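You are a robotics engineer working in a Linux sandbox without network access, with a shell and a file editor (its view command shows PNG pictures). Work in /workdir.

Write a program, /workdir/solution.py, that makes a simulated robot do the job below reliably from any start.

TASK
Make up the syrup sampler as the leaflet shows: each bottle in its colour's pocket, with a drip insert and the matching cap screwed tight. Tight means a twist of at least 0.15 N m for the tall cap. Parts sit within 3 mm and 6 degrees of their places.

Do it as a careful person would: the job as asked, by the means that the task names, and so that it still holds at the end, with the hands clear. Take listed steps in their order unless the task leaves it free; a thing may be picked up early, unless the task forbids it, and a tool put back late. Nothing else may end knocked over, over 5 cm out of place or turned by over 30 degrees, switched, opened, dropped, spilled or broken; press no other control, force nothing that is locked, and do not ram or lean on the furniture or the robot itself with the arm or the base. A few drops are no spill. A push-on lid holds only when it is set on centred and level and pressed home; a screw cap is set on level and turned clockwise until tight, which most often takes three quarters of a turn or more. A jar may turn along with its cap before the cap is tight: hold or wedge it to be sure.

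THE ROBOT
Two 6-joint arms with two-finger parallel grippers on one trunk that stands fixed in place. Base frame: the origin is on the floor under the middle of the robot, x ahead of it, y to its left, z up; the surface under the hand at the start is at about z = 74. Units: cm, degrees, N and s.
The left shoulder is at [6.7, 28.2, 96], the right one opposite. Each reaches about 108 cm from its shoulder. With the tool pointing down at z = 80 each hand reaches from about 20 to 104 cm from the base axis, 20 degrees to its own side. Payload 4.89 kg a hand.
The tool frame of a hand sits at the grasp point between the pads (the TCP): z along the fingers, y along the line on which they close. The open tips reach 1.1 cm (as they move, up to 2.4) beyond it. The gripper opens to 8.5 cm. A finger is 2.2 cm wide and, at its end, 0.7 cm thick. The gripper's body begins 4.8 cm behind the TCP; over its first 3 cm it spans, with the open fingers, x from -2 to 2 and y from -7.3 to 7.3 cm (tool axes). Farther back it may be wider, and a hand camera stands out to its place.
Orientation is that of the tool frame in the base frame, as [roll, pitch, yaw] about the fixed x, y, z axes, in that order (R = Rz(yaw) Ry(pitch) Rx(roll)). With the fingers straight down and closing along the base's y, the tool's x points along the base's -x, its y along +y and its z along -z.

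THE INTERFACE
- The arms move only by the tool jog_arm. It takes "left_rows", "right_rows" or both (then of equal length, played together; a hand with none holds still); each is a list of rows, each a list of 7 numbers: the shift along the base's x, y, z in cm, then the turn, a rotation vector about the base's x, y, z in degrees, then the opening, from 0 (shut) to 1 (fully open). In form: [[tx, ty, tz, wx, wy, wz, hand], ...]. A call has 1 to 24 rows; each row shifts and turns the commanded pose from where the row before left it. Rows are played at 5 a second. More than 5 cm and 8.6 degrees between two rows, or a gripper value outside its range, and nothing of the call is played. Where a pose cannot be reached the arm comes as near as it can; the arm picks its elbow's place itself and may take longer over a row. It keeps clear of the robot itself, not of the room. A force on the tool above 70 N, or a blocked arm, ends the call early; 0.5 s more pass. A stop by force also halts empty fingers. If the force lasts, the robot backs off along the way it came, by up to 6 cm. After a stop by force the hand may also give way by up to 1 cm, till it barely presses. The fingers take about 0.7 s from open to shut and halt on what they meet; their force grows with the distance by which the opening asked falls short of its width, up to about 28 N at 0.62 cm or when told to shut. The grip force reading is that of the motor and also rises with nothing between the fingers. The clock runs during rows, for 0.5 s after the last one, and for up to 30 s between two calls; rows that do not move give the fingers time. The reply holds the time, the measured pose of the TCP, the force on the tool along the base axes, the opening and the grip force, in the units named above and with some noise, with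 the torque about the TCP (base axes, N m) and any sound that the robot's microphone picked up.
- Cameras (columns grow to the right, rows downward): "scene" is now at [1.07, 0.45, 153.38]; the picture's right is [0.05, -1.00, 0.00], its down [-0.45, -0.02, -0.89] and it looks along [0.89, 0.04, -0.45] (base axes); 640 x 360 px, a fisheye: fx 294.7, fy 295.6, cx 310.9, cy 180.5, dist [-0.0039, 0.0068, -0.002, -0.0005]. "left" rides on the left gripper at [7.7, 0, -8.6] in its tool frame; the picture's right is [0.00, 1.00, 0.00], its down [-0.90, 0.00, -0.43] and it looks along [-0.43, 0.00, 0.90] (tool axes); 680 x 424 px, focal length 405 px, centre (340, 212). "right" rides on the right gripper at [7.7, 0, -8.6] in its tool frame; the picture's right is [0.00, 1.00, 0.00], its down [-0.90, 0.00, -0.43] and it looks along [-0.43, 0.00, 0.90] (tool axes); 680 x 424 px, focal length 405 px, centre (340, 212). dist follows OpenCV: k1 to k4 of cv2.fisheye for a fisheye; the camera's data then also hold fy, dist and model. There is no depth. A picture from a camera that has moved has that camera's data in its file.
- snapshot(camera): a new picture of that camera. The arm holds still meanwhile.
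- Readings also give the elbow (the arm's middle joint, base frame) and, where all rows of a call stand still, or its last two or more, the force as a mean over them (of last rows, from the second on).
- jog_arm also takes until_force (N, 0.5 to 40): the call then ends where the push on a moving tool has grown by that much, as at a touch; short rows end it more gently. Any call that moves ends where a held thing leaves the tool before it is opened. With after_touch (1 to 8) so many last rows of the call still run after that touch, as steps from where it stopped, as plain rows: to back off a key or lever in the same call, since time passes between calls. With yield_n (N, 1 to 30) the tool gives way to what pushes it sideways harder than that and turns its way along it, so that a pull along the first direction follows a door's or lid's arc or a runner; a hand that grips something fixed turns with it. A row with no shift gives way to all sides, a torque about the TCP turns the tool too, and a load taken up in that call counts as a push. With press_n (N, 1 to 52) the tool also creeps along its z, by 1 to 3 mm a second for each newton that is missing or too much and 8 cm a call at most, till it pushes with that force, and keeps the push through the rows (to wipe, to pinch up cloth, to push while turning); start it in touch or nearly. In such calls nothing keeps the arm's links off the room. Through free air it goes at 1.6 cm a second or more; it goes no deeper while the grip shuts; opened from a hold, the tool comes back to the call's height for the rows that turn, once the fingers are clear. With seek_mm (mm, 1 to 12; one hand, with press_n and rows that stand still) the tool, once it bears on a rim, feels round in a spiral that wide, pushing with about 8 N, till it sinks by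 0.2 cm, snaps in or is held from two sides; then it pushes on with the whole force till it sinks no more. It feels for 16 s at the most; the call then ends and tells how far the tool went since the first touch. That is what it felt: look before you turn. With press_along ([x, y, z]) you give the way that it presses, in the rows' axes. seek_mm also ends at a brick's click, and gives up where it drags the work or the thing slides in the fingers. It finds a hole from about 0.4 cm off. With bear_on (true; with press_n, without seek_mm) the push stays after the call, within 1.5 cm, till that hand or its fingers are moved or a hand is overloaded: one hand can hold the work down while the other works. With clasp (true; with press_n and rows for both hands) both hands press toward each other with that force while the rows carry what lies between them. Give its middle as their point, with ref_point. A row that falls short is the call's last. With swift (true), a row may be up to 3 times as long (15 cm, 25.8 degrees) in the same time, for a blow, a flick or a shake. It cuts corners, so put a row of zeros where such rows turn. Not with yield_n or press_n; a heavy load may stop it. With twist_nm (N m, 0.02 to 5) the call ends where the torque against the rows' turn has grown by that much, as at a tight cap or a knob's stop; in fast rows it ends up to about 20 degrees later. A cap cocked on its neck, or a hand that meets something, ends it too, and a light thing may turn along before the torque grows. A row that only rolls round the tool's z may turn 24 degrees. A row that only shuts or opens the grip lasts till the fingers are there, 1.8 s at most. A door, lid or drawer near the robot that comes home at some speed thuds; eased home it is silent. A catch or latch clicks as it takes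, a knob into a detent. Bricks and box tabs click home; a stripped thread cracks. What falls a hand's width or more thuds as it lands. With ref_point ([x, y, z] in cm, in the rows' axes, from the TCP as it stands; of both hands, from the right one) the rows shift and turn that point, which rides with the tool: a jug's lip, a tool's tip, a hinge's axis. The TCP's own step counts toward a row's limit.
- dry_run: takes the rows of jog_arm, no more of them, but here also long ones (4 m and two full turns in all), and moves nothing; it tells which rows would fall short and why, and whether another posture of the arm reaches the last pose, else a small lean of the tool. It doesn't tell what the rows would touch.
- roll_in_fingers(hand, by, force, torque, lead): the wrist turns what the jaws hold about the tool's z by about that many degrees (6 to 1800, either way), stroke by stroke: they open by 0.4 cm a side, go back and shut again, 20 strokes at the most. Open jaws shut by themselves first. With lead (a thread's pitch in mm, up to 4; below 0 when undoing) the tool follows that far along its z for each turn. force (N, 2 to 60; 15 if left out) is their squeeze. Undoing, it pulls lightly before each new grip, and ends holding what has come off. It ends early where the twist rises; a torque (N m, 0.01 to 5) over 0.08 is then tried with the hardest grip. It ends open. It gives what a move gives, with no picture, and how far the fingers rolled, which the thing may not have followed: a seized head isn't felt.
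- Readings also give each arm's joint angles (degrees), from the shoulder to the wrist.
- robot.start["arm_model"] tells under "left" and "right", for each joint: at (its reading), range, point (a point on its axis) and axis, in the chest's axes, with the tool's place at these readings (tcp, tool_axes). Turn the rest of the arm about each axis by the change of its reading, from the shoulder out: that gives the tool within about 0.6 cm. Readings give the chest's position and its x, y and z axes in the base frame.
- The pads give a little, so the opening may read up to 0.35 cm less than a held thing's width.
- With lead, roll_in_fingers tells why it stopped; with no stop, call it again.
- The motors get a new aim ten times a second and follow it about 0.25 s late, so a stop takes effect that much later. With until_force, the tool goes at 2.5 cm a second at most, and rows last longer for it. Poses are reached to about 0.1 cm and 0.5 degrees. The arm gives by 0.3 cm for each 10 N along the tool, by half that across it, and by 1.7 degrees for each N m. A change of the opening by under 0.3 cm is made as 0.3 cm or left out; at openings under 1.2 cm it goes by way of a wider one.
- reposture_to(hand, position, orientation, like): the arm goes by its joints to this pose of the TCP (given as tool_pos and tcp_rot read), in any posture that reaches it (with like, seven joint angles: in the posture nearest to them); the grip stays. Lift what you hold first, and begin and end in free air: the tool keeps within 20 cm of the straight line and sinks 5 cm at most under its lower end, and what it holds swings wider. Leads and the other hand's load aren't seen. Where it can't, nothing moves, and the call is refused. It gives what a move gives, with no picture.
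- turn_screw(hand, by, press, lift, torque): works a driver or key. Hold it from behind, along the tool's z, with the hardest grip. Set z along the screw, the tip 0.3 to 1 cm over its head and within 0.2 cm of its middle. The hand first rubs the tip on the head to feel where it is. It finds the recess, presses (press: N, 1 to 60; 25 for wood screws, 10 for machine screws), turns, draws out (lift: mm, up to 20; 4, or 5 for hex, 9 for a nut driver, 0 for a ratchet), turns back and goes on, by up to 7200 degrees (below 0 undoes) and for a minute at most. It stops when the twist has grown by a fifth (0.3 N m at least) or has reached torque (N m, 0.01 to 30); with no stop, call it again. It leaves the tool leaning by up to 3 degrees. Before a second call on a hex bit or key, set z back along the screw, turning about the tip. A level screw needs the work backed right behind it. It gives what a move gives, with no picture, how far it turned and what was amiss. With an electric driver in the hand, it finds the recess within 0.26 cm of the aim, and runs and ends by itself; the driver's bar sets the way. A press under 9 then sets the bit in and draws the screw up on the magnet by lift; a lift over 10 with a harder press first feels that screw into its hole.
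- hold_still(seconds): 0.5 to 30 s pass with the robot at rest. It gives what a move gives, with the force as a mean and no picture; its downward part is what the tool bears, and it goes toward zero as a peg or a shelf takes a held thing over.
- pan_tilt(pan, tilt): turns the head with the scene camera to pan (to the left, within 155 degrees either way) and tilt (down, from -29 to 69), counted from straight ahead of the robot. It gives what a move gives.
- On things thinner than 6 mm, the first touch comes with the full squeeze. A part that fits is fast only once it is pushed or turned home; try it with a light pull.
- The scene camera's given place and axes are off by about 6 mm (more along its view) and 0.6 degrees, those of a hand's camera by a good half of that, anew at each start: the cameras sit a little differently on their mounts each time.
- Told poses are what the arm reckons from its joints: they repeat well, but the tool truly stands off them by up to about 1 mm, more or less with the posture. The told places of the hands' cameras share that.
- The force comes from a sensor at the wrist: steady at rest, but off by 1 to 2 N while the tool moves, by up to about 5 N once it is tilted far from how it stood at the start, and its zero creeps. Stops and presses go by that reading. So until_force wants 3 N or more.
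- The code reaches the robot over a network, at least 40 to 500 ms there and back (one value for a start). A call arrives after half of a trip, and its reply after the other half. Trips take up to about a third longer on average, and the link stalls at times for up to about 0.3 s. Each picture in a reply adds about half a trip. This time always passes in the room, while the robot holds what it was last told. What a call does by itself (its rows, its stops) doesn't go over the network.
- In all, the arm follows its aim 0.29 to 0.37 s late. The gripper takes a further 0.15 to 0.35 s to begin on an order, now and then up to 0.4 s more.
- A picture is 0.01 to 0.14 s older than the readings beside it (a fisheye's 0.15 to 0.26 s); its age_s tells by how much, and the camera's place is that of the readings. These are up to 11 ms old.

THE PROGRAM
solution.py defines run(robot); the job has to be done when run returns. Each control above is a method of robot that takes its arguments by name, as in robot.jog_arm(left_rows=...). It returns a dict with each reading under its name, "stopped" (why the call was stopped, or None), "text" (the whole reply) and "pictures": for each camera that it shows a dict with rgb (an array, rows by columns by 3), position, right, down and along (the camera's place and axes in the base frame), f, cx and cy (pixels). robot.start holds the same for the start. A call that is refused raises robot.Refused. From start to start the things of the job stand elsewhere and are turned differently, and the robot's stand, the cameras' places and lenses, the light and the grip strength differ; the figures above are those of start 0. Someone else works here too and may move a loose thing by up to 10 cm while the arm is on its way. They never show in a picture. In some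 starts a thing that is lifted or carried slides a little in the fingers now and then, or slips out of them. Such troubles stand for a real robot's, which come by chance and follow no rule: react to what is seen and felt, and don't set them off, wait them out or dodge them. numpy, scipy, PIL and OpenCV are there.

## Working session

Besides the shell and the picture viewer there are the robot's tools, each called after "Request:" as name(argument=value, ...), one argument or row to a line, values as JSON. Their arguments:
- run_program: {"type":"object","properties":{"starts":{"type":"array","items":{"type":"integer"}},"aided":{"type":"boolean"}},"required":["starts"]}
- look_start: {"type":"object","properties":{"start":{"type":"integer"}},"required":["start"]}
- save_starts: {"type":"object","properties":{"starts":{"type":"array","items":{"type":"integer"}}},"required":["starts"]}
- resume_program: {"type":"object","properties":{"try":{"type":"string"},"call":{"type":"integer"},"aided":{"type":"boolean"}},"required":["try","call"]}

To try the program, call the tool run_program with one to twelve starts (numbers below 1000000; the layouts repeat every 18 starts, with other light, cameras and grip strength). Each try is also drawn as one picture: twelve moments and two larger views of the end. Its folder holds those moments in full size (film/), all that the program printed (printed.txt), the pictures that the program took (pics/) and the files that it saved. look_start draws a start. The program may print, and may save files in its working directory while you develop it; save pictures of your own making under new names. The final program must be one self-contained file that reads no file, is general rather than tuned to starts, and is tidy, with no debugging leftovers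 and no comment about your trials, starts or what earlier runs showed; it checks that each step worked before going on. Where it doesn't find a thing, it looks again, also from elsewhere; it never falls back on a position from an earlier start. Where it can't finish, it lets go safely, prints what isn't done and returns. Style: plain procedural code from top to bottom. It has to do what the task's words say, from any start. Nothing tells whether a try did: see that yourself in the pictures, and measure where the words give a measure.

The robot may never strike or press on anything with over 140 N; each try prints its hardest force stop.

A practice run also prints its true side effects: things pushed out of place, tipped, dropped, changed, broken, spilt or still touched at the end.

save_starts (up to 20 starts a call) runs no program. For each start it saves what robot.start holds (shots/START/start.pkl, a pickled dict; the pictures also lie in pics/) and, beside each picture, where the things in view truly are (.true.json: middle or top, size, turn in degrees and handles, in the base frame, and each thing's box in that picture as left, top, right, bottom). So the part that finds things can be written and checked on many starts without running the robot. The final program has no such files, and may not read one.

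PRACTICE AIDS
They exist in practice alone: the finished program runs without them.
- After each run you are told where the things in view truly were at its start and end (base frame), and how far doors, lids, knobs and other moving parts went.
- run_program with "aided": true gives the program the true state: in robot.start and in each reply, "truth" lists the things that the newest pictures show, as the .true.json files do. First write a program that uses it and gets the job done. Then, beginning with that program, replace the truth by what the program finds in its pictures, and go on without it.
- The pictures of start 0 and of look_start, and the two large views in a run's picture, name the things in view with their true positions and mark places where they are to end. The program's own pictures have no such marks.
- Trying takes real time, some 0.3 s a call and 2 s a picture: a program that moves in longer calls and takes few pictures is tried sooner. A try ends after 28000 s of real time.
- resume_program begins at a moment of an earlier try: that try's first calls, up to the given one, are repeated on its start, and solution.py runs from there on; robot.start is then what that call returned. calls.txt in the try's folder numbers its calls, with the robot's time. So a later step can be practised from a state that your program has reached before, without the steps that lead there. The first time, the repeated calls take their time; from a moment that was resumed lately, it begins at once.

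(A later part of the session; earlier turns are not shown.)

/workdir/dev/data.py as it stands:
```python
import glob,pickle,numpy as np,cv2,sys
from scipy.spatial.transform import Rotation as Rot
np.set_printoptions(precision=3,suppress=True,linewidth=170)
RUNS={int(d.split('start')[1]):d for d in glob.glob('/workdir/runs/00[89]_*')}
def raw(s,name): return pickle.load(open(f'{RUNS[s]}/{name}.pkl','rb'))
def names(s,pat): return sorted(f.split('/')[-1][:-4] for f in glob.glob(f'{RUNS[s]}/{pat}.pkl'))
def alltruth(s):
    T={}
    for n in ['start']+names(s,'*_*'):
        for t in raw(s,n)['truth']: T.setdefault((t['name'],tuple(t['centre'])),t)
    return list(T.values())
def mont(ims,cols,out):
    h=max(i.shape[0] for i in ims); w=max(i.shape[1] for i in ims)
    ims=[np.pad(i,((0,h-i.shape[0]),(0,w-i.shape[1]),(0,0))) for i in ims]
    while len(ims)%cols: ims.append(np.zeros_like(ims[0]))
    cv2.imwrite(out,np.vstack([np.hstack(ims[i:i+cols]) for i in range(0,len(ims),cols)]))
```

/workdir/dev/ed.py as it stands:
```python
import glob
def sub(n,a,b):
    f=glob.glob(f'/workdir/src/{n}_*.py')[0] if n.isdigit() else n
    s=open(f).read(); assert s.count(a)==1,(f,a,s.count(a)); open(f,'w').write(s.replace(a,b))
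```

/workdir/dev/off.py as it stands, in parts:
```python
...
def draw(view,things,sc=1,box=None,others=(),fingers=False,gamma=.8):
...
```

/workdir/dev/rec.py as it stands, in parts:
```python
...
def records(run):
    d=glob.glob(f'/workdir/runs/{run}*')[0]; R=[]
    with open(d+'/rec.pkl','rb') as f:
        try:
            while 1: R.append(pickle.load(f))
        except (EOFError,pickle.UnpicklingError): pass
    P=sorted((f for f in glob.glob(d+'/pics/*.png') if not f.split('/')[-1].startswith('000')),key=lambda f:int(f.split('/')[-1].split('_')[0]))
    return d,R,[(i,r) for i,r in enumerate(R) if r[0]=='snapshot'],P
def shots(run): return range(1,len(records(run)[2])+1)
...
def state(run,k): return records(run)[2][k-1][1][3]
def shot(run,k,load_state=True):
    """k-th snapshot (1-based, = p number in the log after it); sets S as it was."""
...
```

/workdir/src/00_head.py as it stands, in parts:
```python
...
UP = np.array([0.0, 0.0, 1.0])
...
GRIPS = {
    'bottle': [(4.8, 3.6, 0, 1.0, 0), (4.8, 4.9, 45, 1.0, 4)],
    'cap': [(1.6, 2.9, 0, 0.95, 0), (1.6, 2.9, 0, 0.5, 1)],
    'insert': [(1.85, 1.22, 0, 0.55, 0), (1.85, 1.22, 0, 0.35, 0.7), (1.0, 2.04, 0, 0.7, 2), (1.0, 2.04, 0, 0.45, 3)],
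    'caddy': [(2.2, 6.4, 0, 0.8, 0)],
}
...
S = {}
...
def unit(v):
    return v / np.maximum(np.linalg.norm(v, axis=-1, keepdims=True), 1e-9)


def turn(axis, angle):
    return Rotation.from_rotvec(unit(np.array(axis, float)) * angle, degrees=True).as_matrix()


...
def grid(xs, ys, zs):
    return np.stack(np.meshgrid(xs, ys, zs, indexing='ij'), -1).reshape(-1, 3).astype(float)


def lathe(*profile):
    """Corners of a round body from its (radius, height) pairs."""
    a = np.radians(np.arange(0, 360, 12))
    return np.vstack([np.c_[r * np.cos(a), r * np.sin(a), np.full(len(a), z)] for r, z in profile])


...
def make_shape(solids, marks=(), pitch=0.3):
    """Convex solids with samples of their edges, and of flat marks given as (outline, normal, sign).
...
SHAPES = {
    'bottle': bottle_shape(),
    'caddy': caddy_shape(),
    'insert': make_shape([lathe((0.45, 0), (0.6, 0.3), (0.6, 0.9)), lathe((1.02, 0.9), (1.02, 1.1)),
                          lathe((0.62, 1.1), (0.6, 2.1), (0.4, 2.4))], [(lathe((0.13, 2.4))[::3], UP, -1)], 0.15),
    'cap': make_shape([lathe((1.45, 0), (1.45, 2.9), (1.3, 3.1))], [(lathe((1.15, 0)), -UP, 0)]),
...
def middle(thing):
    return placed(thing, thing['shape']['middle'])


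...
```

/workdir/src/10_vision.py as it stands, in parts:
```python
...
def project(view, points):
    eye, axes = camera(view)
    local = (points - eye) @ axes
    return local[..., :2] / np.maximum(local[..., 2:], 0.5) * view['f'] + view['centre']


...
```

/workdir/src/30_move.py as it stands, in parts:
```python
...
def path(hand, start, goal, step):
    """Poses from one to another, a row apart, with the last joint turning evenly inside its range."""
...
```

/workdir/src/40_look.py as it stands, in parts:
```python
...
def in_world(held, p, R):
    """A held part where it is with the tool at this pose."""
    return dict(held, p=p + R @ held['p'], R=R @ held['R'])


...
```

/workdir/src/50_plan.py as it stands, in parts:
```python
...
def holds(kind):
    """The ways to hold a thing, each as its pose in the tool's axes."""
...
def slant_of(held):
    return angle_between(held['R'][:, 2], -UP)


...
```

```bash
cd /workdir; cat src/60_handle.py src/70_job.py
```

```text
# ---------------------------------------------------------------- picking up and putting down

def creep(hand, p, R, slow, force=4):
    """Go down to a pose, slowly for the last stretch, and stop at a touch. Gives how far above it the tool ended."""
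    near = p + min(slow, S['aim'][hand][0][2] - p[2]) * UP, R
    follow(hand, path(hand, S['aim'][hand], near, 0.5) + path(hand, near, (p, R), 0.15), until_force=force)
    return reading(hand, 'tool_pos')[2] - p[2]


def inspect(hand, part):
    """Look at a part from close by. Gives it with its true pose, or None if it isn't there."""
    centre = middle(part)
    views = look_around(hand, centre, 11.5 if part['kind'] == 'bottle' else 6.5, (-50, 50))
    refresh_parts(views, centre, 7)
    alike = [thing for thing in S['loose'] if thing['kind'] == part['kind'] and np.linalg.norm(middle(thing) - centre) < 3]
    if not alike or not any(thing['views'] is views for thing in alike):
        return None
    return min(alike, key=lambda thing: np.linalg.norm(middle(thing) - centre))


def pick(part, grasp):
    """Take a thing with a planned grasp and lift it a little."""
    hand, p, R = grasp['hand'], grasp['p'], grasp['R']
    top = placed(part, part['shape']['corners'])[:, 2].max()
    lift = max(2.5, top + 1.2 - (p + 2.4 * R[:, 2])[2])
    travel(hand, p + lift * UP, R, grasp['opening'])
    view, again = snap(hand), dict(part)
    hiding = [thing for thing in scene(part) if thing['kind'] != 'board']
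    fit([again], [view], [0.2, 0.2, 1e-3, 1e-3, 1e-3, 2], hiding)
    shift = middle(again) - middle(part)
    if support(again, [view], hiding) < 0.3 or np.linalg.norm(shift) > 0.45:
        raise Setback(f"the {part['kind']} is no longer where it was")
    S['failed'].append((middle(part), R))
    if np.linalg.norm(shift) > 0.2:
        p = p + shift
    glide(hand, path(hand, S['aim'][hand], (p + lift * UP, R), 1))
    if creep(hand, p, R, 0.6, 6) > 0.35:
        raise Setback('the fingers met something on their way down')
    set_fingers(hand, 0)
    width = float(reading(hand, 'opening'))
    held = next((held for held in [grasp['held']] + holds(part['kind']) if -0.35 < width - held['width'] < 0.3), None)
    if not held or held is not grasp['held'] and part['kind'] != 'bottle':
        set_fingers(hand, max(grasp['opening'], width + 0.6))
        raise Setback(f"the fingers didn't close on the {part['kind']}")
    if held is not grasp['held']:
        held = dict(held, p=grasp['held']['p'], R=axes_along(grasp['held']['R'][:, 2], np.array([0, 1.0, 0])))
    S['held'][hand] = dict(held, colour=part['colour'])
    S['loose'] = [thing for thing in S['loose'] if thing is not part]
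    if part is S['caddy']:
        S['caddy'] = None
    if rise(hand, 2.5, 0.5):
        raise Setback(f"the {part['kind']} didn't come free")
    S['failed'].pop()


def verify_hold(hand):
    """Look at the part in the fingers, against another background if need be."""
    for _ in range(3):
        if check_held(hand, snap(hand)):
            return
        p, R = S['aim'][hand]
        travel(hand, *lifted(hand, (p, tool_axes(hand, p, R[:, 2], 0.5 * roll_of(hand, p, R))), p[2] + 4))
    raise Setback('the part in the fingers is not to be made out')


def let_go(hand):
    """Open the fingers a little and draw the hand up and clear. Gives the part as it was let go."""
    held, S['held'][hand] = S['held'][hand], None
    part = in_world(held, *measured(hand))
    set_fingers(hand, held['width'] + 1.3)
    p, R = S['aim'][hand]
    top = placed(part, part['shape']['corners'])[:, 2].max()
    rise(hand, max(2.5, top + 1.2 - (p + 2.4 * R[:, 2])[2]), 0.8)
    return part


def land(hand, foot, axes):
    """Carry the held part to a place on the table and set it down there."""
    p, R = pose_for(S['held'][hand], foot, axes)
    travel(hand, p + 2 * UP, R)
    check_held(hand, snap(hand))
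    if slant_of(dict(R=-axes.T @ R @ S['held'][hand]['R'])) < 15:
        p, R = pose_for(S['held'][hand], foot, axes)
        glide(hand, path(hand, S['aim'][hand], (p + 2 * UP, R), 1))
    creep(hand, p - 0.08 * UP, R, 0.9, 3)
    return let_go(hand)


def put_down(hand, users):
    """Put the held part where the users' hands can best take it again."""
    held, others = S['held'][hand], scene()
    near, last_resort = S['aim'][hand][0], None
    for relays in range(3):
        for tilt in PUT_DOWN[held['kind']]:
            for landing in islice(landings(hand, held, tilt, users, near, others), 4):
                last_resort = last_resort or landing
                if plan(landing['part'], users, relays, others):
                    return land_part(hand, landing)
    if not last_resort:
        raise Setback('there is no place to put the part down')
    return land_part(hand, last_resort)


def land_part(hand, landing):
    part = landing['part']
    part = land(hand, part['p'], axes_along(part['R'][:, 2], landing['R'][:, 1]))
    S['loose'].append(dict(part, merit=0, views=None))
    return S['loose'][-1]


def put_caddy_down(hand):
    """Set the held caddy down at the best place that the hand can take it to."""
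    held, others = S['held'][hand], scene()
    here = in_world(held, *S['aim'][hand])
    here.update(p=np.r_[here['p'][:2], TABLE], R=axes_along(UP, here['R'][:, 1]))
    for place in caddy_places(here, others) + [here]:
        axes = axes_along(UP, place['R'][:, 1] * np.sign(held['R'][1, 1]))
        p, R = pose_for(held, place['p'], axes)
        if place is here or reachable(hand, p, R) and tightness(hand, p, R, held['width'] + 1.3, held, others) < np.inf:
            land(hand, place['p'], axes)
            S['caddy'] = place
            return check_caddy(hand)


def draw_caddy_near():
    """Move the empty caddy if the hands can't reach all of its pockets where it stands."""
    def worst(caddy):
        return max(pocket_stretch(hand, caddy).max() for hand in SIDE)

    if worst(S['caddy']) < 79.8:
        return False
    places = caddy_places(S['caddy'], scene(S['caddy']))
    if not places or worst(places[0]) > worst(S['caddy']) - 0.5:
        return False
    hand = min(SIDE, key=lambda hand: max(0, stretch(hand, S['caddy']['p']) - 76) + (hand != S['turn']))
    take_turn(hand)
    refresh_parts(check_caddy(hand), S['caddy']['p'], 20)
    for grasp in grasps(hand, S['caddy'], scene(S['caddy']), lambda held: slant_of(held) / 10 if slant_of(held) < 35 else np.inf):
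        pick(S['caddy'], grasp)
        put_caddy_down(hand)
        return True
    return False


# ---------------------------------------------------------------- assembling

def seat_of(kind, pocket):
    """Where the foot of a part belongs."""
    if kind == 'bottle':
        return placed(S['caddy'], POCKETS[pocket])
    return S['seated']['bottle', pocket]['p'] + SEAT[kind] * UP


def track_bottle(pocket, views, others=()):
    """Refit a bottle in its pocket. False if it isn't there."""
    old = S['seated']['bottle', pocket]
    bottle, hiding = dict(old), [thing for thing in scene(old) if thing['kind'] != 'board'] + list(others)
    fit([bottle], views, [0.3, 0.3, 0.1 * (len(views) > 1) + 1e-3, 1e-3, 1e-3, 2], hiding)
    if support(bottle, views, hiding) < 0.35 or np.linalg.norm(bottle['p'] - old['p']) > 0.6:
        return False
    shift = (bottle['p'] - old['p']) * [1, 1, 0]
    for (kind, index), thing in S['seated'].items():
        thing['p'] = thing['p'] + shift * (index == pocket)
    return True


def hover(hand, pocket):
    """Bring the held part over its pocket and measure both. Gives the axes in which it is to go in."""
    kind = S['held'][hand]['kind']
    foot, options = np.r_[seat_of(kind, pocket)[:2], HOVER], []
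    for yaw in range(0, 360, 180 if kind == 'bottle' else 15):
        axes = axes_along(UP, S['caddy']['R'] @ turn(UP, yaw)[:, 1])
        high, low = (pose_for(S['held'][hand], at, axes) for at in (foot, seat_of(kind, pocket)))
        if reachable(hand, *high) and reachable(hand, *low) and clearance(hand, *high, 5, scene()) > 1:
            room = clearance(hand, *low, S['held'][hand]['width'] + 1.3, [thing for thing in scene() if distance(thing, low[0] * [1, 1, 0] + [0, 0, TABLE + 8.5]) > 1.5])
            wanted = -165 if kind == 'cap' else 100 * np.sign(roll_of(hand, *S['aim'][hand]))
            options.append((abs(roll_of(hand, *low) - wanted) / 100 + strain(hand, *high) + 5 * max(0, 0.8 - room), axes, high))
    if not options:
        raise Setback(f'the {kind} can not be brought over its pocket')
    _, axes, (p, R) = min(options, key=lambda option: option[0])
    roll, views = roll_of(hand, p, R), []
    first = tool_axes(hand, p, R[:, 2], np.clip(roll - 180 * np.sign(roll), -168, 168))
    for pose in [(p, first)] * int(clearance(hand, p, first, 5, scene(), S['held'][hand]) > 1) + [(p, R)]:
        travel(hand, *pose)
        follow(hand, [pose] * 2)
        views.append(snap(hand))
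    if not check_held(hand, views[-1]) or not ready(S['held'][hand], 5):
        raise Setback(f'the {kind} does not sit right in the fingers')
    for view in views:
        view['free'] = view['free'] * uncovered(view, in_world(S['held'][hand], view['p'], view['R']))
    if not track_caddy(views) or kind != 'bottle' and not track_bottle(pocket, views):
        raise Setback('the caddy is not where it was')
    return axes_along(UP, S['caddy']['R'][:, 1] * np.sign(S['caddy']['R'][:, 1] @ axes[:, 1])) if kind == 'bottle' else axes


def set_in(hand, pocket):
    """Lower the held part into its place, with a new look and aim whenever it lands on the rim."""
    kind = S['held'][hand]['kind']
    for nudge in ((0, 0), (0, 0), (0.15, 0), (-0.15, 0), (0, 0.12), (0, -0.12), (0.3, 0), (-0.3, 0)):
        axes = hover(hand, pocket)
        if S['held'][hand]['colour'] not in (None, S['colours'][pocket]):
            raise Setback(f'the {kind} is of another colour')
        foot = seat_of(kind, pocket) + axes @ [*nudge, 0]
        glide(hand, path(hand, S['aim'][hand], pose_for(S['held'][hand], np.r_[foot[:2], HOVER], axes), 1))
        p, R = pose_for(S['held'][hand], foot - 0.12 * UP, axes)
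        short = creep(hand, p, R, ENTRY[kind] + 0.8)
        if kind == 'bottle' and 0.3 < short < ENTRY[kind] - 0.4:
            short = creep(hand, p, R, ENTRY[kind], 10)
        if short < 0.45:
            return
        rise(hand, 3)
    raise Setback(f'the {kind} does not go in')


def twist(hand):
    """The torque with which the cap resists being turned clockwise."""
    follow(hand, [S['aim'][hand]] * 3)
    return reading(hand, 'wrist_torque')[2]


def screw_rows(hand, centre, angle, step):
    """Poses that turn the tool clockwise about the upright through a centre, and sink with the thread."""
    p, R = S['aim'][hand]
    angles = np.linspace(0, angle, int(np.ceil(abs(angle) / step)) + 1)[1:]
    return [(centre + turn(UP, -a) @ (p - centre) - PITCH * a / 360 * UP, turn(UP, -a) @ R) for a in angles]


def regrip(hand, centre):
    """Let go of a cap on its neck, roll back, and take it again squarely."""
    held, S['held'][hand] = S['held'][hand], None
    p = np.r_[centre[:2], S['aim'][hand][0][2]]
    set_fingers(hand, held['width'] + 0.9)
    R = tool_axes(hand, p, -UP, roll_of(hand, *S['aim'][hand]))
    glide(hand, path(hand, S['aim'][hand], (p, R), 1) + path(hand, (p, R), (p, tool_axes(hand, p, -UP, -165)), 1))
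    idle = twist(hand)
    set_fingers(hand, 0)
    if abs(reading(hand, 'opening') - held['width']) > 0.35:
        set_fingers(hand, held['width'] + 1.3)
        raise Setback("the fingers didn't close on the cap again")
    S['held'][hand] = dict(held, p=held['p'] * UP, R=turn([0, 1, 0], 180))
    return idle


def screw_on(hand, pocket):
    """Turn the cap that sits on its neck till it is tight. Gives the twist that it reached."""
    centre, idle, turned = seat_of('cap', pocket), None, 0
    while turned < MOST_TURN:
        start = S['aim'][hand][1]
        stopped = follow(hand, screw_rows(hand, centre, 120 - roll_of(hand, *S['aim'][hand]), 8), twist_nm=0.1)
        turned += (roll_of(hand, centre, S['aim'][hand][1]) - roll_of(hand, centre, start))
        if stopped and idle is not None:
            reached = twist(hand) - idle
            for _ in range(14):
                if reached > TIGHT or roll_of(hand, *S['aim'][hand]) > 166:
                    break
                follow(hand, screw_rows(hand, centre, 3, 3))
                reached = twist(hand) - idle
            if reached > 0.18:
                return reached
        idle = regrip(hand, centre)
        turned += 30 * bool(stopped)
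    return 0


def confirm(hand, kind, pocket, colour):
    """See from two sides that a part sits in its place; else note where it is."""
    foot = seat_of(kind, pocket) - (kind == 'cap') * THREAD * UP
    roll = roll_of(hand, *S['aim'][hand])
    views = look_around(hand, foot + SHAPES[kind]['corners'][:, 2].max() * UP, 7, (roll, roll - 150 * np.sign(roll)))
    due = make_thing(kind, foot, S['caddy']['R'], colour)
    if not track_caddy(views, [due]):
        raise Setback('the caddy is not where it was')
    due['p'] = seat_of(kind, pocket) - (kind == 'cap') * THREAD * UP
    part, hiding = dict(due), [thing for thing in scene() if thing['kind'] != 'board']
    fit([part], views, [0.3, 0.3, 0.3, 4, 4, 2], hiding, reaches=(0.5, 0.5, 0.3, 0.3, 0.15, 0.15, 0.08))
    off, tilt = middle(part) - middle(due), angle_between(part['R'][:, 2], UP)
    if support(part, views, hiding) < 0.35:
        raise Setback(f'the {kind} is not to be seen in its place')
    if np.linalg.norm(off[:2]) > 0.3 or abs(off[2]) > 0.3 or tilt > 5.5:
        S['loose'].append(dict(part, merit=0, views=None))
        raise Setback(f'the {kind} is not seated')
    S['seated'][kind, pocket] = dict(due, p=due['p'] + off * [1, 1, 0] * (kind == 'bottle'))


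# ---------------------------------------------------------------- the job

def users_of(kind, pockets):
    """The hands that can work over these pockets, the usual one first."""
    hands = sorted(SIDE, key=lambda hand: (hand == 'left') != (kind == 'bottle'))
    able = [hand for hand in hands if pocket_stretch(hand, S['caddy'])[pockets].min() < 80.3]
    return able[:1] or hands[:1]


def open_pockets(part):
    """The pockets that still lack a part like this."""
    return [i for i in range(5) if (part['kind'], i) not in S['seated'] and part['colour'] in (None, S['colours'][i])]


def choose(parts):
    """Of some loose parts, the one that is easiest to get ready, with its first grasp."""
    for relays in range(4):
        moves = [(part, plan(part, users_of(part['kind'], open_pockets(part) or [2]), relays, scene(part))) for part in parts]
        moves = [move for move in moves if move[1]]
        if moves:
            return min(moves, key=lambda move: move[1]['cost'])
    return None, None


def search(kind):
    """Look over the table, place by place, till a part of this kind turns up that is still needed."""
    own = 'left' if kind == 'bottle' else 'right'
    centre = S['boards'][own][0]['p']
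    places = [(0, 0), (-14, 0), (14, 0), (0, -24), (0, 24), (-14, -28), (14, -28), (-14, 28), (14, 28),
              (0, -50 * SIDE[own]), (0, -72 * SIDE[own])]
    for x, y in places:
        spot = centre + [x, y, 0]
        hand = 'left' if spot[1] > 5 else 'right'
        take_turn(hand)
        try:
            refresh_parts(look_around(hand, spot, 24), spot, 22)
        except Setback:
            continue
        if any(part['kind'] == kind and open_pockets(part) for part in S['loose']):
            return
    S['searches'] += 1


def clear_way(parts):
    """Move the neighbour that is most likely in the way of parts that can't be grasped."""
    def nearness(thing):
        return min(np.linalg.norm(middle(thing) - middle(part)) for part in parts if part is not thing or len(parts) == 1)

    for thing in sorted((thing for thing in S['loose'] if all(thing is not part for part in parts) or len(parts) > 1), key=nearness):
        users = users_of(thing['kind'], [2])
        if nearness(thing) < 12 and plan(thing, users, 1, scene(thing)):
            take_turn(users[0])
            thing = inspect(users[0], thing)
            grasp = thing and plan(thing, users, 1, scene(thing))
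            if grasp:
                take_turn(grasp['hand'])
                pick(thing, grasp)
                verify_hold(grasp['hand'])
                return put_down(grasp['hand'], users)
    raise Setback('no part can be grasped')


def fit_next(kind):
    """Get one more part of a kind into its place, or one step nearer to that."""
    parts = [part for part in S['loose'] if part['kind'] == kind and open_pockets(part)]
    if not parts:
        return search(kind)
    part, grasp = choose(parts)
    rough = part or parts[len(S['failed']) % len(parts)]
    hand = grasp['hand'] if grasp else min(SIDE, key=lambda hand: stretch(hand, rough['p']))
    take_turn(hand)
    part = inspect(hand, rough)
    if not part:
        S['loose'] = [thing for thing in S['loose'] if thing is not rough]
        raise Setback(f'the {kind} is not where it was')
    if not open_pockets(part):
        return None
    if not grasp:
        return choose([part])[0] or clear_way([part])
    grasp = choose([part])[1]
    if not grasp:
        return None
    hand = grasp['hand']
    take_turn(hand)
    pick(part, grasp)
    verify_hold(hand)
    held = S['held'][hand]
    reach = pocket_stretch(hand, S['caddy'])
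    pockets = sorted((i for i in open_pockets(held) if reach[i] < 80.3), key=lambda i: -reach[i])
    if not pockets or not ready(held, 5):
        return put_down(hand, users_of(kind, open_pockets(held) or [2]))
    pocket = pockets[-1] if slant_of(held) > 8 else pockets[0]
    set_in(hand, pocket)
    reached = screw_on(hand, pocket) if kind == 'cap' else TIGHT
    let_go(hand)
    confirm(hand, kind, pocket, held['colour'])
    if not reached:
        S['slack'].append(pocket)


def recover():
    """After a setback: get clear, put down what is held, and look again where it happened."""
    hand, spot = S['turn'], S['aim'][S['turn']][0] * [1, 1, 0] + TABLE * UP
    held = S['held'][hand]
    if S['aim'][hand][0][2] < TABLE + 16:
        rise(hand, 4)
    if held and held['kind'] == 'caddy':
        put_caddy_down(hand)
    elif held:
        check_held(hand, snap(hand))
        put_down(hand, users_of(held['kind'], open_pockets(held) or [2]))
    if len(S['boards']) == 2:
        if not S['caddy'] or distance(S['caddy'], spot) < 12:
            check_caddy(hand)
        refresh_parts(look_around(hand, spot, 22), spot, 20)


def missing():
    return [(kind, i) for kind in ('bottle', 'insert', 'cap') for i in range(5) if (kind, i) not in S['seated']]


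def advance():
    """Do the next step of the job."""
    for hand in ('left', 'right'):
        if hand not in S['boards']:
            take_turn(hand)
            views = calibrate(hand)
            S['colours'] = S['colours'] or read_pockets(views)
            survey_board(hand)
            return
    if S['seated'] or not draw_caddy_near():
        fit_next(missing()[0][0])


def run(robot):
    S.update(robot=robot, reply=robot.start, white={}, fixed=[], boards={}, leaflet=None, keep_out=[], caddy=None, colours=None,
             seated={}, loose=[], failed=[], slack=[], searches=0, turn='left')
    S.update(aim={hand: measured(hand) for hand in SIDE}, grip=dict.fromkeys(SIDE, 1.0), held=dict.fromkeys(SIDE),
             blur=dict.fromkeys(SIDE, 12), mount=dict.fromkeys(SIDE, (CAMERA_AT, CAMERA_AXES)))
    upset, setbacks = False, 0
    for _ in range(120):
        if not missing() or setbacks > 25 or S['searches'] > 1:
            break
        try:
            if upset:
                recover()
            upset = False
            advance()
        except (Setback, robot.Refused) as trouble:
            print('Setback:', trouble)
            upset, setbacks = True, setbacks + 1
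    for hand in SIDE:
        try:
            park(hand)
        except (Setback, robot.Refused) as trouble:
            print('Setback:', trouble)
    for kind, i in missing():
        print(f'Not done: the {kind} of pocket {i + 1}')
```

```bash
cd /workdir; cat dev/rec.py dev/a1.py dev/s3.py; ls runs
```

```text
exec(open('/workdir/dev/off.py').read())
import functools
np.set_printoptions(precision=2,suppress=True,linewidth=200,legacy='1.25')
@functools.lru_cache(None)
def records(run):
    d=glob.glob(f'/workdir/runs/{run}*')[0]; R=[]
    with open(d+'/rec.pkl','rb') as f:
        try:
            while 1: R.append(pickle.load(f))
        except (EOFError,pickle.UnpicklingError): pass
    P=sorted((f for f in glob.glob(d+'/pics/*.png') if not f.split('/')[-1].startswith('000')),key=lambda f:int(f.split('/')[-1].split('_')[0]))
    return d,R,[(i,r) for i,r in enumerate(R) if r[0]=='snapshot'],P
def shots(run): return range(1,len(records(run)[2])+1)
def stack(run,k): return records(run)[2][k-1][1][3]['stack']
def state(run,k): return records(run)[2][k-1][1][3]
def shot(run,k,load_state=True):
    """k-th snapshot (1-based, = p number in the log after it); sets S as it was."""
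    d,R,N,P=records(run); i,(name,kw,r,st)=N[k-1]; h=kw['camera']
    f=lambda t:t and dict(t,shape=SHAPES[t['kind']],views=None)
    if load_state:
        S.update(white=dict(st['white']),blur=dict(st['blur']),mount=dict(st['mount']),colours=st['colours'],caddy=f(st['caddy']),fixed=[f(t) for t in st['fixed']],loose=[f(t) for t in st['loose']],
             seated={a:f(t) for a,t in st['seated'].items()},held={a:f(t) for a,t in st['held'].items()},keep_out=[],failed=[])
    S['reply']=st['reply']
    q=dict(r['pictures'][h],rgb=cv2.imread(P[k-1])[...,::-1]); o=float(reading(h,'opening'))
    v=make_view(h,q,*measured(h),o); v.update(truth=r.get('truth') or [],opening=o,call=i,stack=st['stack']); return v
def nearest_true(v,t):
    key={'caddy':'caddy','bottle':' bottle','cap':'tall cap','insert':'insert'}[t['kind']]
    c=[u for u in v['truth'] if key in u['name']]
    return min(c,key=lambda u:np.linalg.norm(middle(t)-u['centre'])) if c else None
exec(open('/workdir/dev/rec.py').read())
run='012_start30'; T=[]
for k,sc,hw in ((29,2,120),(64,2,120),(102,6,40),(110,6,40),(137,6,40),(157,6,40),(174,6,40),(202,6,40)):
    v=shot(run,k); h=v['hand']; check_held(h,v); w=in_world(S['held'][h],v['p'],v['R']); print(k,v['stack'][-3:],nearest_true(v,w))
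    T.append(draw(v,[w],sc,(project(v,middle(w)),np.array([hw,hw])),gamma=.6))
mont(T,4,'/workdir/tmp/a.png')
exec(open('/workdir/dev/rec.py').read())
which=sys.argv[1]
CAL=pickle.load(open('/workdir/tmp/CAL.pkl','rb'))
def bshape(q):
    rc,hs,r0,r1,h1,rn,hn,rm,lw,lb,lt,top=q
    ball=[np.array(v)/np.linalg.norm(v) for v in grid([0,1],[0,1],[0,1])[1:]]
    body=np.vstack([grid([-x,x],[-y,y],[z,hs-z]) for x,y,z in [(1.8-rc+rc*b[0],1.8-rc+rc*b[1],rc-rc*b[2]) for b in ball]])
    label=np.array([[1.8,-lw,lb],[1.8,lw,lb],[1.8,lw,lt],[1.8,-lw,lt]])
    marks=[(label@turn(UP,a).T,turn(UP,a)[:,0],-1) for a in range(0,360,90)]
    return make_shape([body,lathe((r0,hs),(r1,h1),(rn,hn)),lathe((rn,hn),(rn,top))],marks+[(lathe((rm,top)),UP,0)])
def cshape(q):
    r,hs,rt,h,ri=q
    return make_shape([lathe((r,0),(r,hs),(rt,h))],[(lathe((ri,0)),-UP,0)])
def ishape(q):
    r0,h0,r1,rf,hf0,hf1,rs0,rs1,hs,rt,h,rd=q
    return make_shape([lathe((r0,0),(r1,h0),(r1,hf0)),lathe((rf,hf0),(rf,hf1)),lathe((rs0,hf1),(rs1,hs),(rt,h))],[(lathe((rd,h))[::3],UP,-1)],.15)
if which=='bottle':
    reset(); sets=pickle.load(open('/workdir/tmp/bsets.pkl','rb')); mk=bshape; nm='rc hs r0 r1 h1 rn hn rm lw lb lt top'.split(); q=[.35,6.45,1.72,1.45,6.78,1.05,7.05,.65,1.42,2.54,6.11,8.56]
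else:
    sets=[]
    for s in sorted(RUNS):
        reset(); S['mount']=CAL[s]; B=backdrop(s); load(s,'right_over0'); S['blur']={'left':3,'right':3}
        for n in names(s,'right_near*a'):
            V=[load(s,n),load(s,n[:-1]+'b')]; c=V[0]['p']
            t=min(V[1]['truth'],key=lambda t:np.linalg.norm((t['centre']-c)[:2]))
            if kind_of(t)!=which or len(sets)>21: continue
            F=[f for f in find_parts(V,c,2,B) if f['kind']==which and np.linalg.norm((middle(f)-c)[:2])<1.5]
            if F:
                settle(F[0],B)
                for v in V: v['maps']={k:x for k,x in v['maps'].items() if k in (which,F[0]['colour'])}
                sets.append((dict(S['mount']),V,F[0],[.3,.3,1e-3,1e-3,1e-3,2] if tl(F[0])<10 else [.3,.3,.03,1,1,2]))
    if which=='cap': mk,nm,q=cshape,'r hs rt h ri'.split(),[1.45,2.9,1.3,3.1,1.15]; print([t['size'] for t in alltruth(19) if 'tall' in t['name']][:1])
    else: mk,nm,q=ishape,'r0 h0 r1 rf hf0 hf1 rs0 rs1 hs rt h rd'.split(),[.45,.3,.6,1.02,.9,1.1,.62,.6,2.1,.4,2.4,.13]
def cost(q,keep=False):
    sh=mk(q); c=[]
    for m,V,t,sl in sets:
        S['mount']=m; u=dict(t,shape=sh); fit([u],V,sl,reaches=(.2,.12,.08))
        if keep: t.update(p=u['p'],R=u['R'])
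        met=tot=0
        for v in V:
            _,_,miss,ln,cl=match_edges(u,v,.12); met+=(ln*cl*np.exp(-miss**2/2/.8**2)).sum(); tot+=ln.sum()
        c.append(met/tot)
    return np.mean(c)
q=np.array(q); best=cost(q,True); print(len(sets),best)
for st in (.04,.04,.02,.02,.01):
    for i in range(len(q)):
        for sg in (1,-1):
            mv=0
            while 1:
                r=q.copy(); r[i]+=sg*st
                try: c=cost(r)
                except Exception: break
                if c>best+4e-4: q,best,mv=r,c,1
                else: break
            if mv: break
    best=cost(q,True)
print(which,round(best,3),dict(zip(nm,q.round(2))),flush=True)
002_start0
003_start0
004_start0
005_start0
006_start0
007_start0
008_start19
008_start21
008_start22
008_start23
009_start20
009_start24
009_start25
009_start26
009_start27
009_start28
009_start29
009_start31
009_start32
009_start33
009_start34
009_start35
010_start0
010_start30
010_start34
011_start30
012_start30
013_start30
014_start30
```

```bash
cd /workdir; cat dev/x1.py; cat dev/off.py | head -60; cat dev/a2.py; cat runs/014_start30/log.txt | cut -c1-220 | head -40
```

```text
def run(robot):
    np.set_printoptions(precision=2, suppress=True, linewidth=200, legacy='1.25')
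    S.update(robot=robot, reply=robot.start)
    h = 'left' if 0.5 < robot.start['left_opening'] < 4 else 'right'
    S.update(aim={x: measured(x) for x in SIDE}, grip={h: 0.0}, held={h: None})
    p0, R0 = measured(h)
    def show(tag):
        r = S['reply']
        t = [u for u in robot.snapshot(camera=h)['truth'] if np.linalg.norm(np.array(u['centre'][:2]) - p0[:2]) < 1.5]
        print(tag, r['time_s'], measured(h)[0] - p0, 'rot', Rotation.from_matrix(measured(h)[1] @ R0.T).as_rotvec(degrees=True), 'F', r[h + '_ft_force'], [(u['centre'], u['tilt']) for u in t],
              [l[:330] for l in r['text'].split('\n') if l and not l.startswith(('left_', 'right_', 'chest', 'head', 'time_s', 'left joints', 'right joints', 'truth'))])
    show('start')
    for off, kw in (((0, 0), dict(press_n=10, seek_mm=4)), ((0.15, 0.1), dict(press_n=8, seek_mm=6)), ((0, 0.1), dict(press_n=8, yield_n=1))):
        follow(h, path(h, S['aim'][h], (measured(h)[0] * UP + p0 * [1, 1, 0] + [0, 0, 0.0], R0), 0.3))
        follow(h, path(h, S['aim'][h], (p0 + [0, 0, 0.5], R0), 0.4))
        follow(h, path(h, S['aim'][h], (p0 + [*off, 0.1], R0), 0.3))
        S['reply'] = robot.jog_arm(**{h + '_rows': [[0] * 7] * (24 if 'yield_n' in kw else 3)}, **kw)
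        S['aim'][h] = measured(h)
        show(str((off, kw)))
import sys,glob,time; sys.path.insert(0,'/workdir/dev')
from data import *
for f in sorted(glob.glob('/workdir/src/*.py')): exec(compile(open(f).read(),f,'exec'),globals())
def reset():
    S.clear(); S.update(white={},blur={h:12 for h in SIDE},mount={h:(CAMERA_AT.copy(),CAMERA_AXES.copy()) for h in SIDE})
def toview(r,mode='tool'):
    h=list(r['pictures'])[0]; q=r['pictures'][h]
    p=np.array(r[h+'_tool_pos'],float); R=Rot.from_euler('xyz',r[h+'_tcp_rot'],degrees=True).as_matrix()
    if mode=='cam':
        M=Rot.from_matrix(np.array([q['right'],q['down'],q['along']]).T).as_matrix(); R=M@CAMERA_AXES.T; p=q['position']-R@CAMERA_AT
    v=make_view(h,q,p,R,r[h+'_opening']); v['truth']=r.get('truth'); v['opening']=r[h+'_opening']; return v
def load(s,n,mode='tool'): return toview(raw(s,n),mode)
def kind_of(t):
    return next((w for w in ('spares','board','bottle','cap','insert','caddy','leaflet') if w in t['name']),None)
def true_thing(t):
    k=kind_of(t); R=turn(UP,t['yaw']+(90 if k=='board' else 0))
    return make_thing(k,[*t['centre'][:2],t['foot_top_z'][0]],R)
def draw(view,things,sc=1,box=None,others=(),fingers=False,gamma=.8):
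    im=(255*np.clip(view['rgb'][...,::-1]/255,0,1)**gamma).astype(np.uint8); o=np.zeros(2)
    if box is not None:
        c,hw=box; o=np.round(np.array(c)-hw).astype(int); im=cv2.warpAffine(im,np.array([[1,0,-o[0]],[0,1,-o[1]]],float),(2*hw[0],2*hw[1]))
    im=cv2.resize(im,None,fx=sc,fy=sc,interpolation=cv2.INTER_CUBIC)
    P=lambda u:tuple((((u-o+.5)*sc-.5)*16).astype(int).tolist())
    for t in things:
        at,px,n,sg,ln=outline(t,view,others)
        for u,m,g,l in zip(px,n,sg,ln):
            d=m[::-1]*[1,-1]*l*.3
            cv2.line(im,P(u-d),P(u+d),{1:(0,255,0),0:(0,255,255),-1:(255,0,255)}[int(g)],1,cv2.LINE_AA,4)
    if fingers:
        for so in finger_solids(view['opening']):
            so[:,2]=np.maximum(so[:,2],-7)
            hl=cv2.convexHull(project(view,view['p']+so@view['R'].T).astype(np.float32))[:,0]
            cv2.polylines(im,[np.array([P(u) for u in hl])],True,(0,0,255),1,cv2.LINE_AA,4)
    return im
def tl(t): return angle_between(t['R'][:,2],UP)
def backdrop(s):
    T={t['name']:t for t in alltruth(s)}; t=T['sampler leaflet']
    return [true_thing(T[k]) for k in ('bottle board','cap board','sampler caddy')]+[make_thing('leaflet',[*t['centre'][:2],74],turn(UP,t['yaw']+90))]
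def compare(f,truth):
    c=[t for t in truth if kind_of(t)==f['kind']]
    if not c: return None,np.full(3,99.)
    t=min(c,key=lambda t:np.linalg.norm(middle(f)-t['centre'])); return t,middle(f)-t['centre']
exec(open('/workdir/dev/rec.py').read())
for run in sys.argv[1:]:
  d,R,N,P=records(run); line=''; last=None
  for k,(i,(name,kw,r,st)) in enumerate(N,1):
    h=kw['camera']; H=st['held'][h]
    if not H:
        if line: print(line[:230]); line=''
        continue
    S['reply']=st['reply']; p,Rt=measured(h); H=dict(H,shape=SHAPES[H['kind']])
    if not line: nom=middle(H); line=f"{k} {H['kind'][:3]} s{slant_of(H):.0f}"; last=None
    u=nearest_true(dict(truth=r.get('truth') or []),in_world(H,p,Rt))
    if u:
        e=(u['centre']-p)@Rt-nom
        if last is None or np.abs(e-last).max()>.14 or abs(u['tilt']-lt)>1: line+=f" |{e[0]:.2f} {e[1]:.2f} {e[2]:.2f} t{u['tilt']}"; last=e; lt=u['tilt']cat: runs/014_start30/log.txt: No such file or directory
```

View /workdir/start0/pics/000_scene.png

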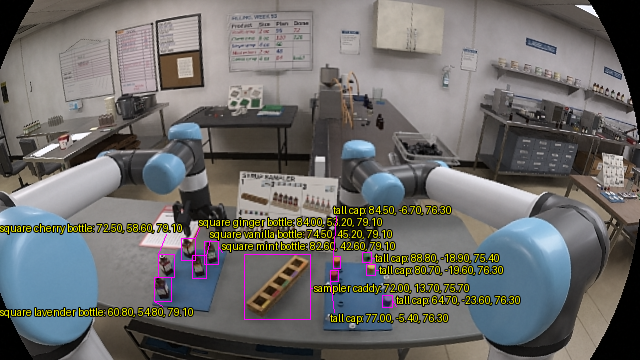

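```bash
cd /workdir; cat > tmp/e1.py <<'EOF'
import sys; sys.path.insert(0,'/workdir/dev')
from ed import sub
sub('00',"""    body = np.vstack([grid([-x, x], [-y, y], [z, 6.2 - z]) for x, y, z in
                      ((1.8, 1.55, 0.25), (1.55, 1.8, 0.25), (1.73, 1.73, 0.25), (1.55, 1.55, 0),
                       (1.73, 1.55, 0.07), (1.55, 1.73, 0.07))])
    label = np.array([[1.8, -1.5, 2.4], [1.8, 1.5, 2.4], [1.8, 1.5, 5.95], [1.8, -1.5, 5.95]])
    marks = [(label @ turn(UP, a).T, turn(UP, a)[:, 0], -1) for a in range(0, 360, 90)]
    return make_shape([body, lathe((1.7, 6.2), (1.5, 6.55), (1.05, 6.9)), lathe((1.05, 6.9), (1.05, 8.52), (0.98, 8.6))],
                      marks + [(lathe((0.65, 8.6)), UP, 0)])
""","""    rounding = 0.36 * unit(grid([0, 1], [0, 1], [0, 1])[1:])
    body = np.vstack([grid([-1.44 - x, 1.44 + x], [-1.44 - y, 1.44 + y], [0.36 - z, 6.11 + z]) for x, y, z in rounding])
    label = np.array([[1.8, -1.43, 2.54], [1.8, 1.43, 2.54], [1.8, 1.43, 6.11], [1.8, -1.43, 6.11]])
    marks = [(label @ turn(UP, a).T, turn(UP, a)[:, 0], -1) for a in range(0, 360, 90)]
    return make_shape([body, lathe((1.72, 6.47), (1.41, 6.78), (1.04, 7.15)), lathe((1.04, 7.15), (1.04, 8.6))],
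                      marks + [(lathe((0.65, 8.6)), UP, 0)])
""")
sub('00',"""make_shape([lathe((0.45, 0), (0.6, 0.3), (0.6, 0.9)), lathe((1.02, 0.9), (1.02, 1.1)),
                          lathe((0.62, 1.1), (0.6, 2.1), (0.4, 2.4))], [(lathe((0.13, 2.4))[::3], UP, -1)], 0.15),""",
"""make_shape([lathe((0.48, 0), (0.6, 0.18), (0.6, 0.9)), lathe((1.02, 0.9), (1.02, 1.1)),
                          lathe((0.61, 1.1), (0.61, 2.08), (0.42, 2.4))], [(lathe((0.12, 2.4))[::3], UP, -1)], 0.15),""")
sub('00',"make_shape([lathe((1.45, 0), (1.45, 2.9), (1.3, 3.1))], [(lathe((1.15, 0)), -UP, 0)]),","make_shape([lathe((1.46, 0), (1.46, 2.94), (1.22, 3.1))], [(lathe((1.03, 0)), -UP, 0)]),")
sub('00',"(4.8, 4.9, 45, 1.0, 4)","(4.8, 4.8, 45, 1.0, 4)")
sub('20',"[5.3, 5.5, 5.7])","[5.5, 5.7, 5.9])")
EOF
python3 tmp/e1.py; cat > tmp/a3.py <<'EOF'
exec(open('/workdir/dev/rec.py').read())
for k in SHAPES:
    if k in GRIPS: print(k,len(holds(k)),sorted({(round(slant_of(h)),h['width']) for h in holds(k)})[::3])
run='012_start30'; T=[]
for k in shots(run):
    st=state(run,k); h=records(run)[2][k-1][1][1]['camera']
    if st['held'][h] and st['held'][h]['kind']=='insert':
        print(k,st['stack'][-3:],end='; ')
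EOF
python3 tmp/a3.py; python3 dev/a2.py 012_start30
```

```text
bottle 58 [(0, 3.6), (10, 4.8), (30, 3.6), (40, 4.8), (60, 3.6), (70, 4.8), (90, 3.6), (100, 4.8), (120, 3.6), (130, 4.8)]
caddy 13 [(0, 6.4), (30, 6.4), (150, 6.4)]
insert 220 [(0, 1.22), (10, 2.04), (30, 1.22), (40, 2.04), (60, 1.22), (70, 2.04), (90, 1.22), (110, 2.04), (140, 2.04)]
cap 62 [(0, 2.9), (30, 2.9), (60, 2.9), (90, 2.9), (120, 2.9), (150, 2.9)]
100 ['verify_hold', 'snap', 'keep']; 101 ['hover', 'snap', 'keep']; 102 ['hover', 'snap', 'keep']; 108 ['verify_hold', 'snap', 'keep']; 109 ['hover', 'snap', 'keep']; 110 ['hover', 'snap', 'keep']; 111 ['hover', 'snap', 'keep']; 112 ['hover', 'snap', 'keep']; 113 ['hover', 'snap', 'keep']; 114 ['hover', 'snap', 'keep']; 115 ['hover', 'snap', 'keep']; 116 ['hover', 'snap', 'keep']; 117 ['hover', 'snap', 'keep']; 118 ['hover', 'snap', 'keep']; 119 ['hover', 'snap', 'keep']; 120 ['hover', 'snap', 'keep']; 121 ['hover', 'snap', 'keep']; 122 ['hover', 'snap', 'keep']; 123 ['hover', 'snap', 'keep']; 124 ['hover', 'snap', 'keep']; 125 ['recover', 'snap', 'keep']; 126 ['land', 'snap', 'keep']; 135 ['verify_hold', 'snap', 'keep']; 136 ['hover', 'snap', 'keep']; 137 ['hover', 'snap', 'keep']; 138 ['hover', 'snap', 'keep']; 139 ['hover', 'snap', 'keep']; 145 ['verify_hold', 'snap', 'keep']; 146 ['hover', 'snap', 'keep']; 147 ['hover', 'snap', 'keep']; 148 ['hover', 'snap', 'keep']; 149 ['hover', 'snap', 'keep']; 155 ['verify_hold', 'snap', 'keep']; 156 ['hover', 'snap', 'keep']; 157 ['hover', 'snap', 'keep']; 158 ['hover', 'snap', 'keep']; 159 ['hover', 'snap', 'keep']; 160 ['hover', 'snap', 'keep']; 161 ['hover', 'snap', 'keep']; 162 ['hover', 'snap', 'keep']; 163 ['hover', 'snap', 'keep']; 169 ['verify_hold', 'snap', 'keep']; 170 ['land', 'snap', 'keep']; 174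 ['verify_hold', 'snap', 'keep']; 175 ['land', 'snap', 'keep']; 200 ['verify_hold', 'snap', 'keep']; 201 ['hover', 'snap', 'keep']; 202 ['hover', 'snap', 'keep']; 203 ['hover', 'snap', 'keep']; 204 ['hover', 'snap', 'keep']; 21 cad s0 |0.08 0.09 0.06 t0
27 bot s0 |0.06 -0.06 0.09 t1 |0.07 -0.03 0.31 t1
54 bot s0 |0.21 -0.04 -0.02 t0 |0.07 0.07 -0.02 t2
62 bot s0 |0.29 0.03 -0.05 t0
72 bot s0 |0.07 -0.00 -0.03 t0
80 bot s0 |-0.04 -0.01 -0.00 t0 |-0.01 0.00 -0.02 t2
92 bot s0 |0.06 -0.06 -0.09 t0 |0.05 -0.01 -0.07 t2
100 ins s0 |-0.17 -0.05 0.06 t4 |-0.03 -0.08 0.15 t0 |0.05 0.07 0.16 t0
108 ins s0 |-0.09 -0.01 -0.08 t2 |0.08 0.05 -0.09 t3 |-0.04 -0.08 0.03 t5 |0.08 0.10 -0.05 t6 |-0.07 -0.04 -0.01 t4 |0.09 0.04 -0.05 t5 |-0.08 -0.04 -0.08 t4 |0.07 0.06 -0.06 t4 |-0.04 -0.00 0.03 t41
135 ins s0 |0.20 -0.04 -0.08 t0 |0.25 0.05 -0.09 t2 |0.27 -0.03 0.12 t1
145 ins s0 |-0.22 -0.02 -0.03 t0 |-0.02 0.05 -0.09 t2
155 ins s0 |-0.11 0.08 -0.04 t0 |-0.06 0.09 -0.04 t10 |-0.02 -0.12 0.04 t10 |0.00 0.09 -0.05 t8 |0.02 0.12 -0.01 t3 |-0.05 -0.03 0.01 t4
169 ins s110 |-0.20 0.01 -0.01 t111 |-0.15 0.04 -0.05 t61
174 ins s20 |-0.08 0.03 0.04 t62 |-0.09 -0.04 0.08 t51
200 ins s20 |-0.08 -0.00 0.02 t61 |-0.04 0.08 0.03 t39 |-0.06 -0.05 0.05 t3 |-0.05 0.12 0.04 t39 |-0.09 -0.01 0.10 t3
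210 cap s0 |-0.05 0.01 -0.01 t0 |0.11 -0.07 0.07 t0
218 cap s0 |-0.05 0.06 0.04 t0 |0.06 -0.11 0.08 t0 |0.05 0.06 0.00 t0 |0.03 -0.08 0.07 t0
230 cap s0 |0.02 0.04 0.09 t0 |0.24 -0.08 0.05 t0 |0.03 0.07 0.04 t0 |0.17 -0.03 0.03 t0
242 cap s0 |-0.14 0.02 0.08 t0
250 cap s0 |0.05 0.07 -0.08 t0 |0.07 -0.03 -0.08 t2
```

```bash
cd /workdir; cat > tmp/a4.py <<'EOF'
exec(open('/workdir/dev/rec.py').read())
run='012_start30'; T=[]
for k in (100,102,108,110,135,137,145,155,157,169,174,200):
    v=shot(run,k); h=v['hand']; w=in_world(S['held'][h],v['p'],v['R'])
    T.append(draw(v,[],5,(project(v,middle(w)),np.array([36,36])),gamma=.8))
mont(T,4,'/workdir/tmp/a.png')
EOF
python3 tmp/a4.py
```

```text
(no output)
```

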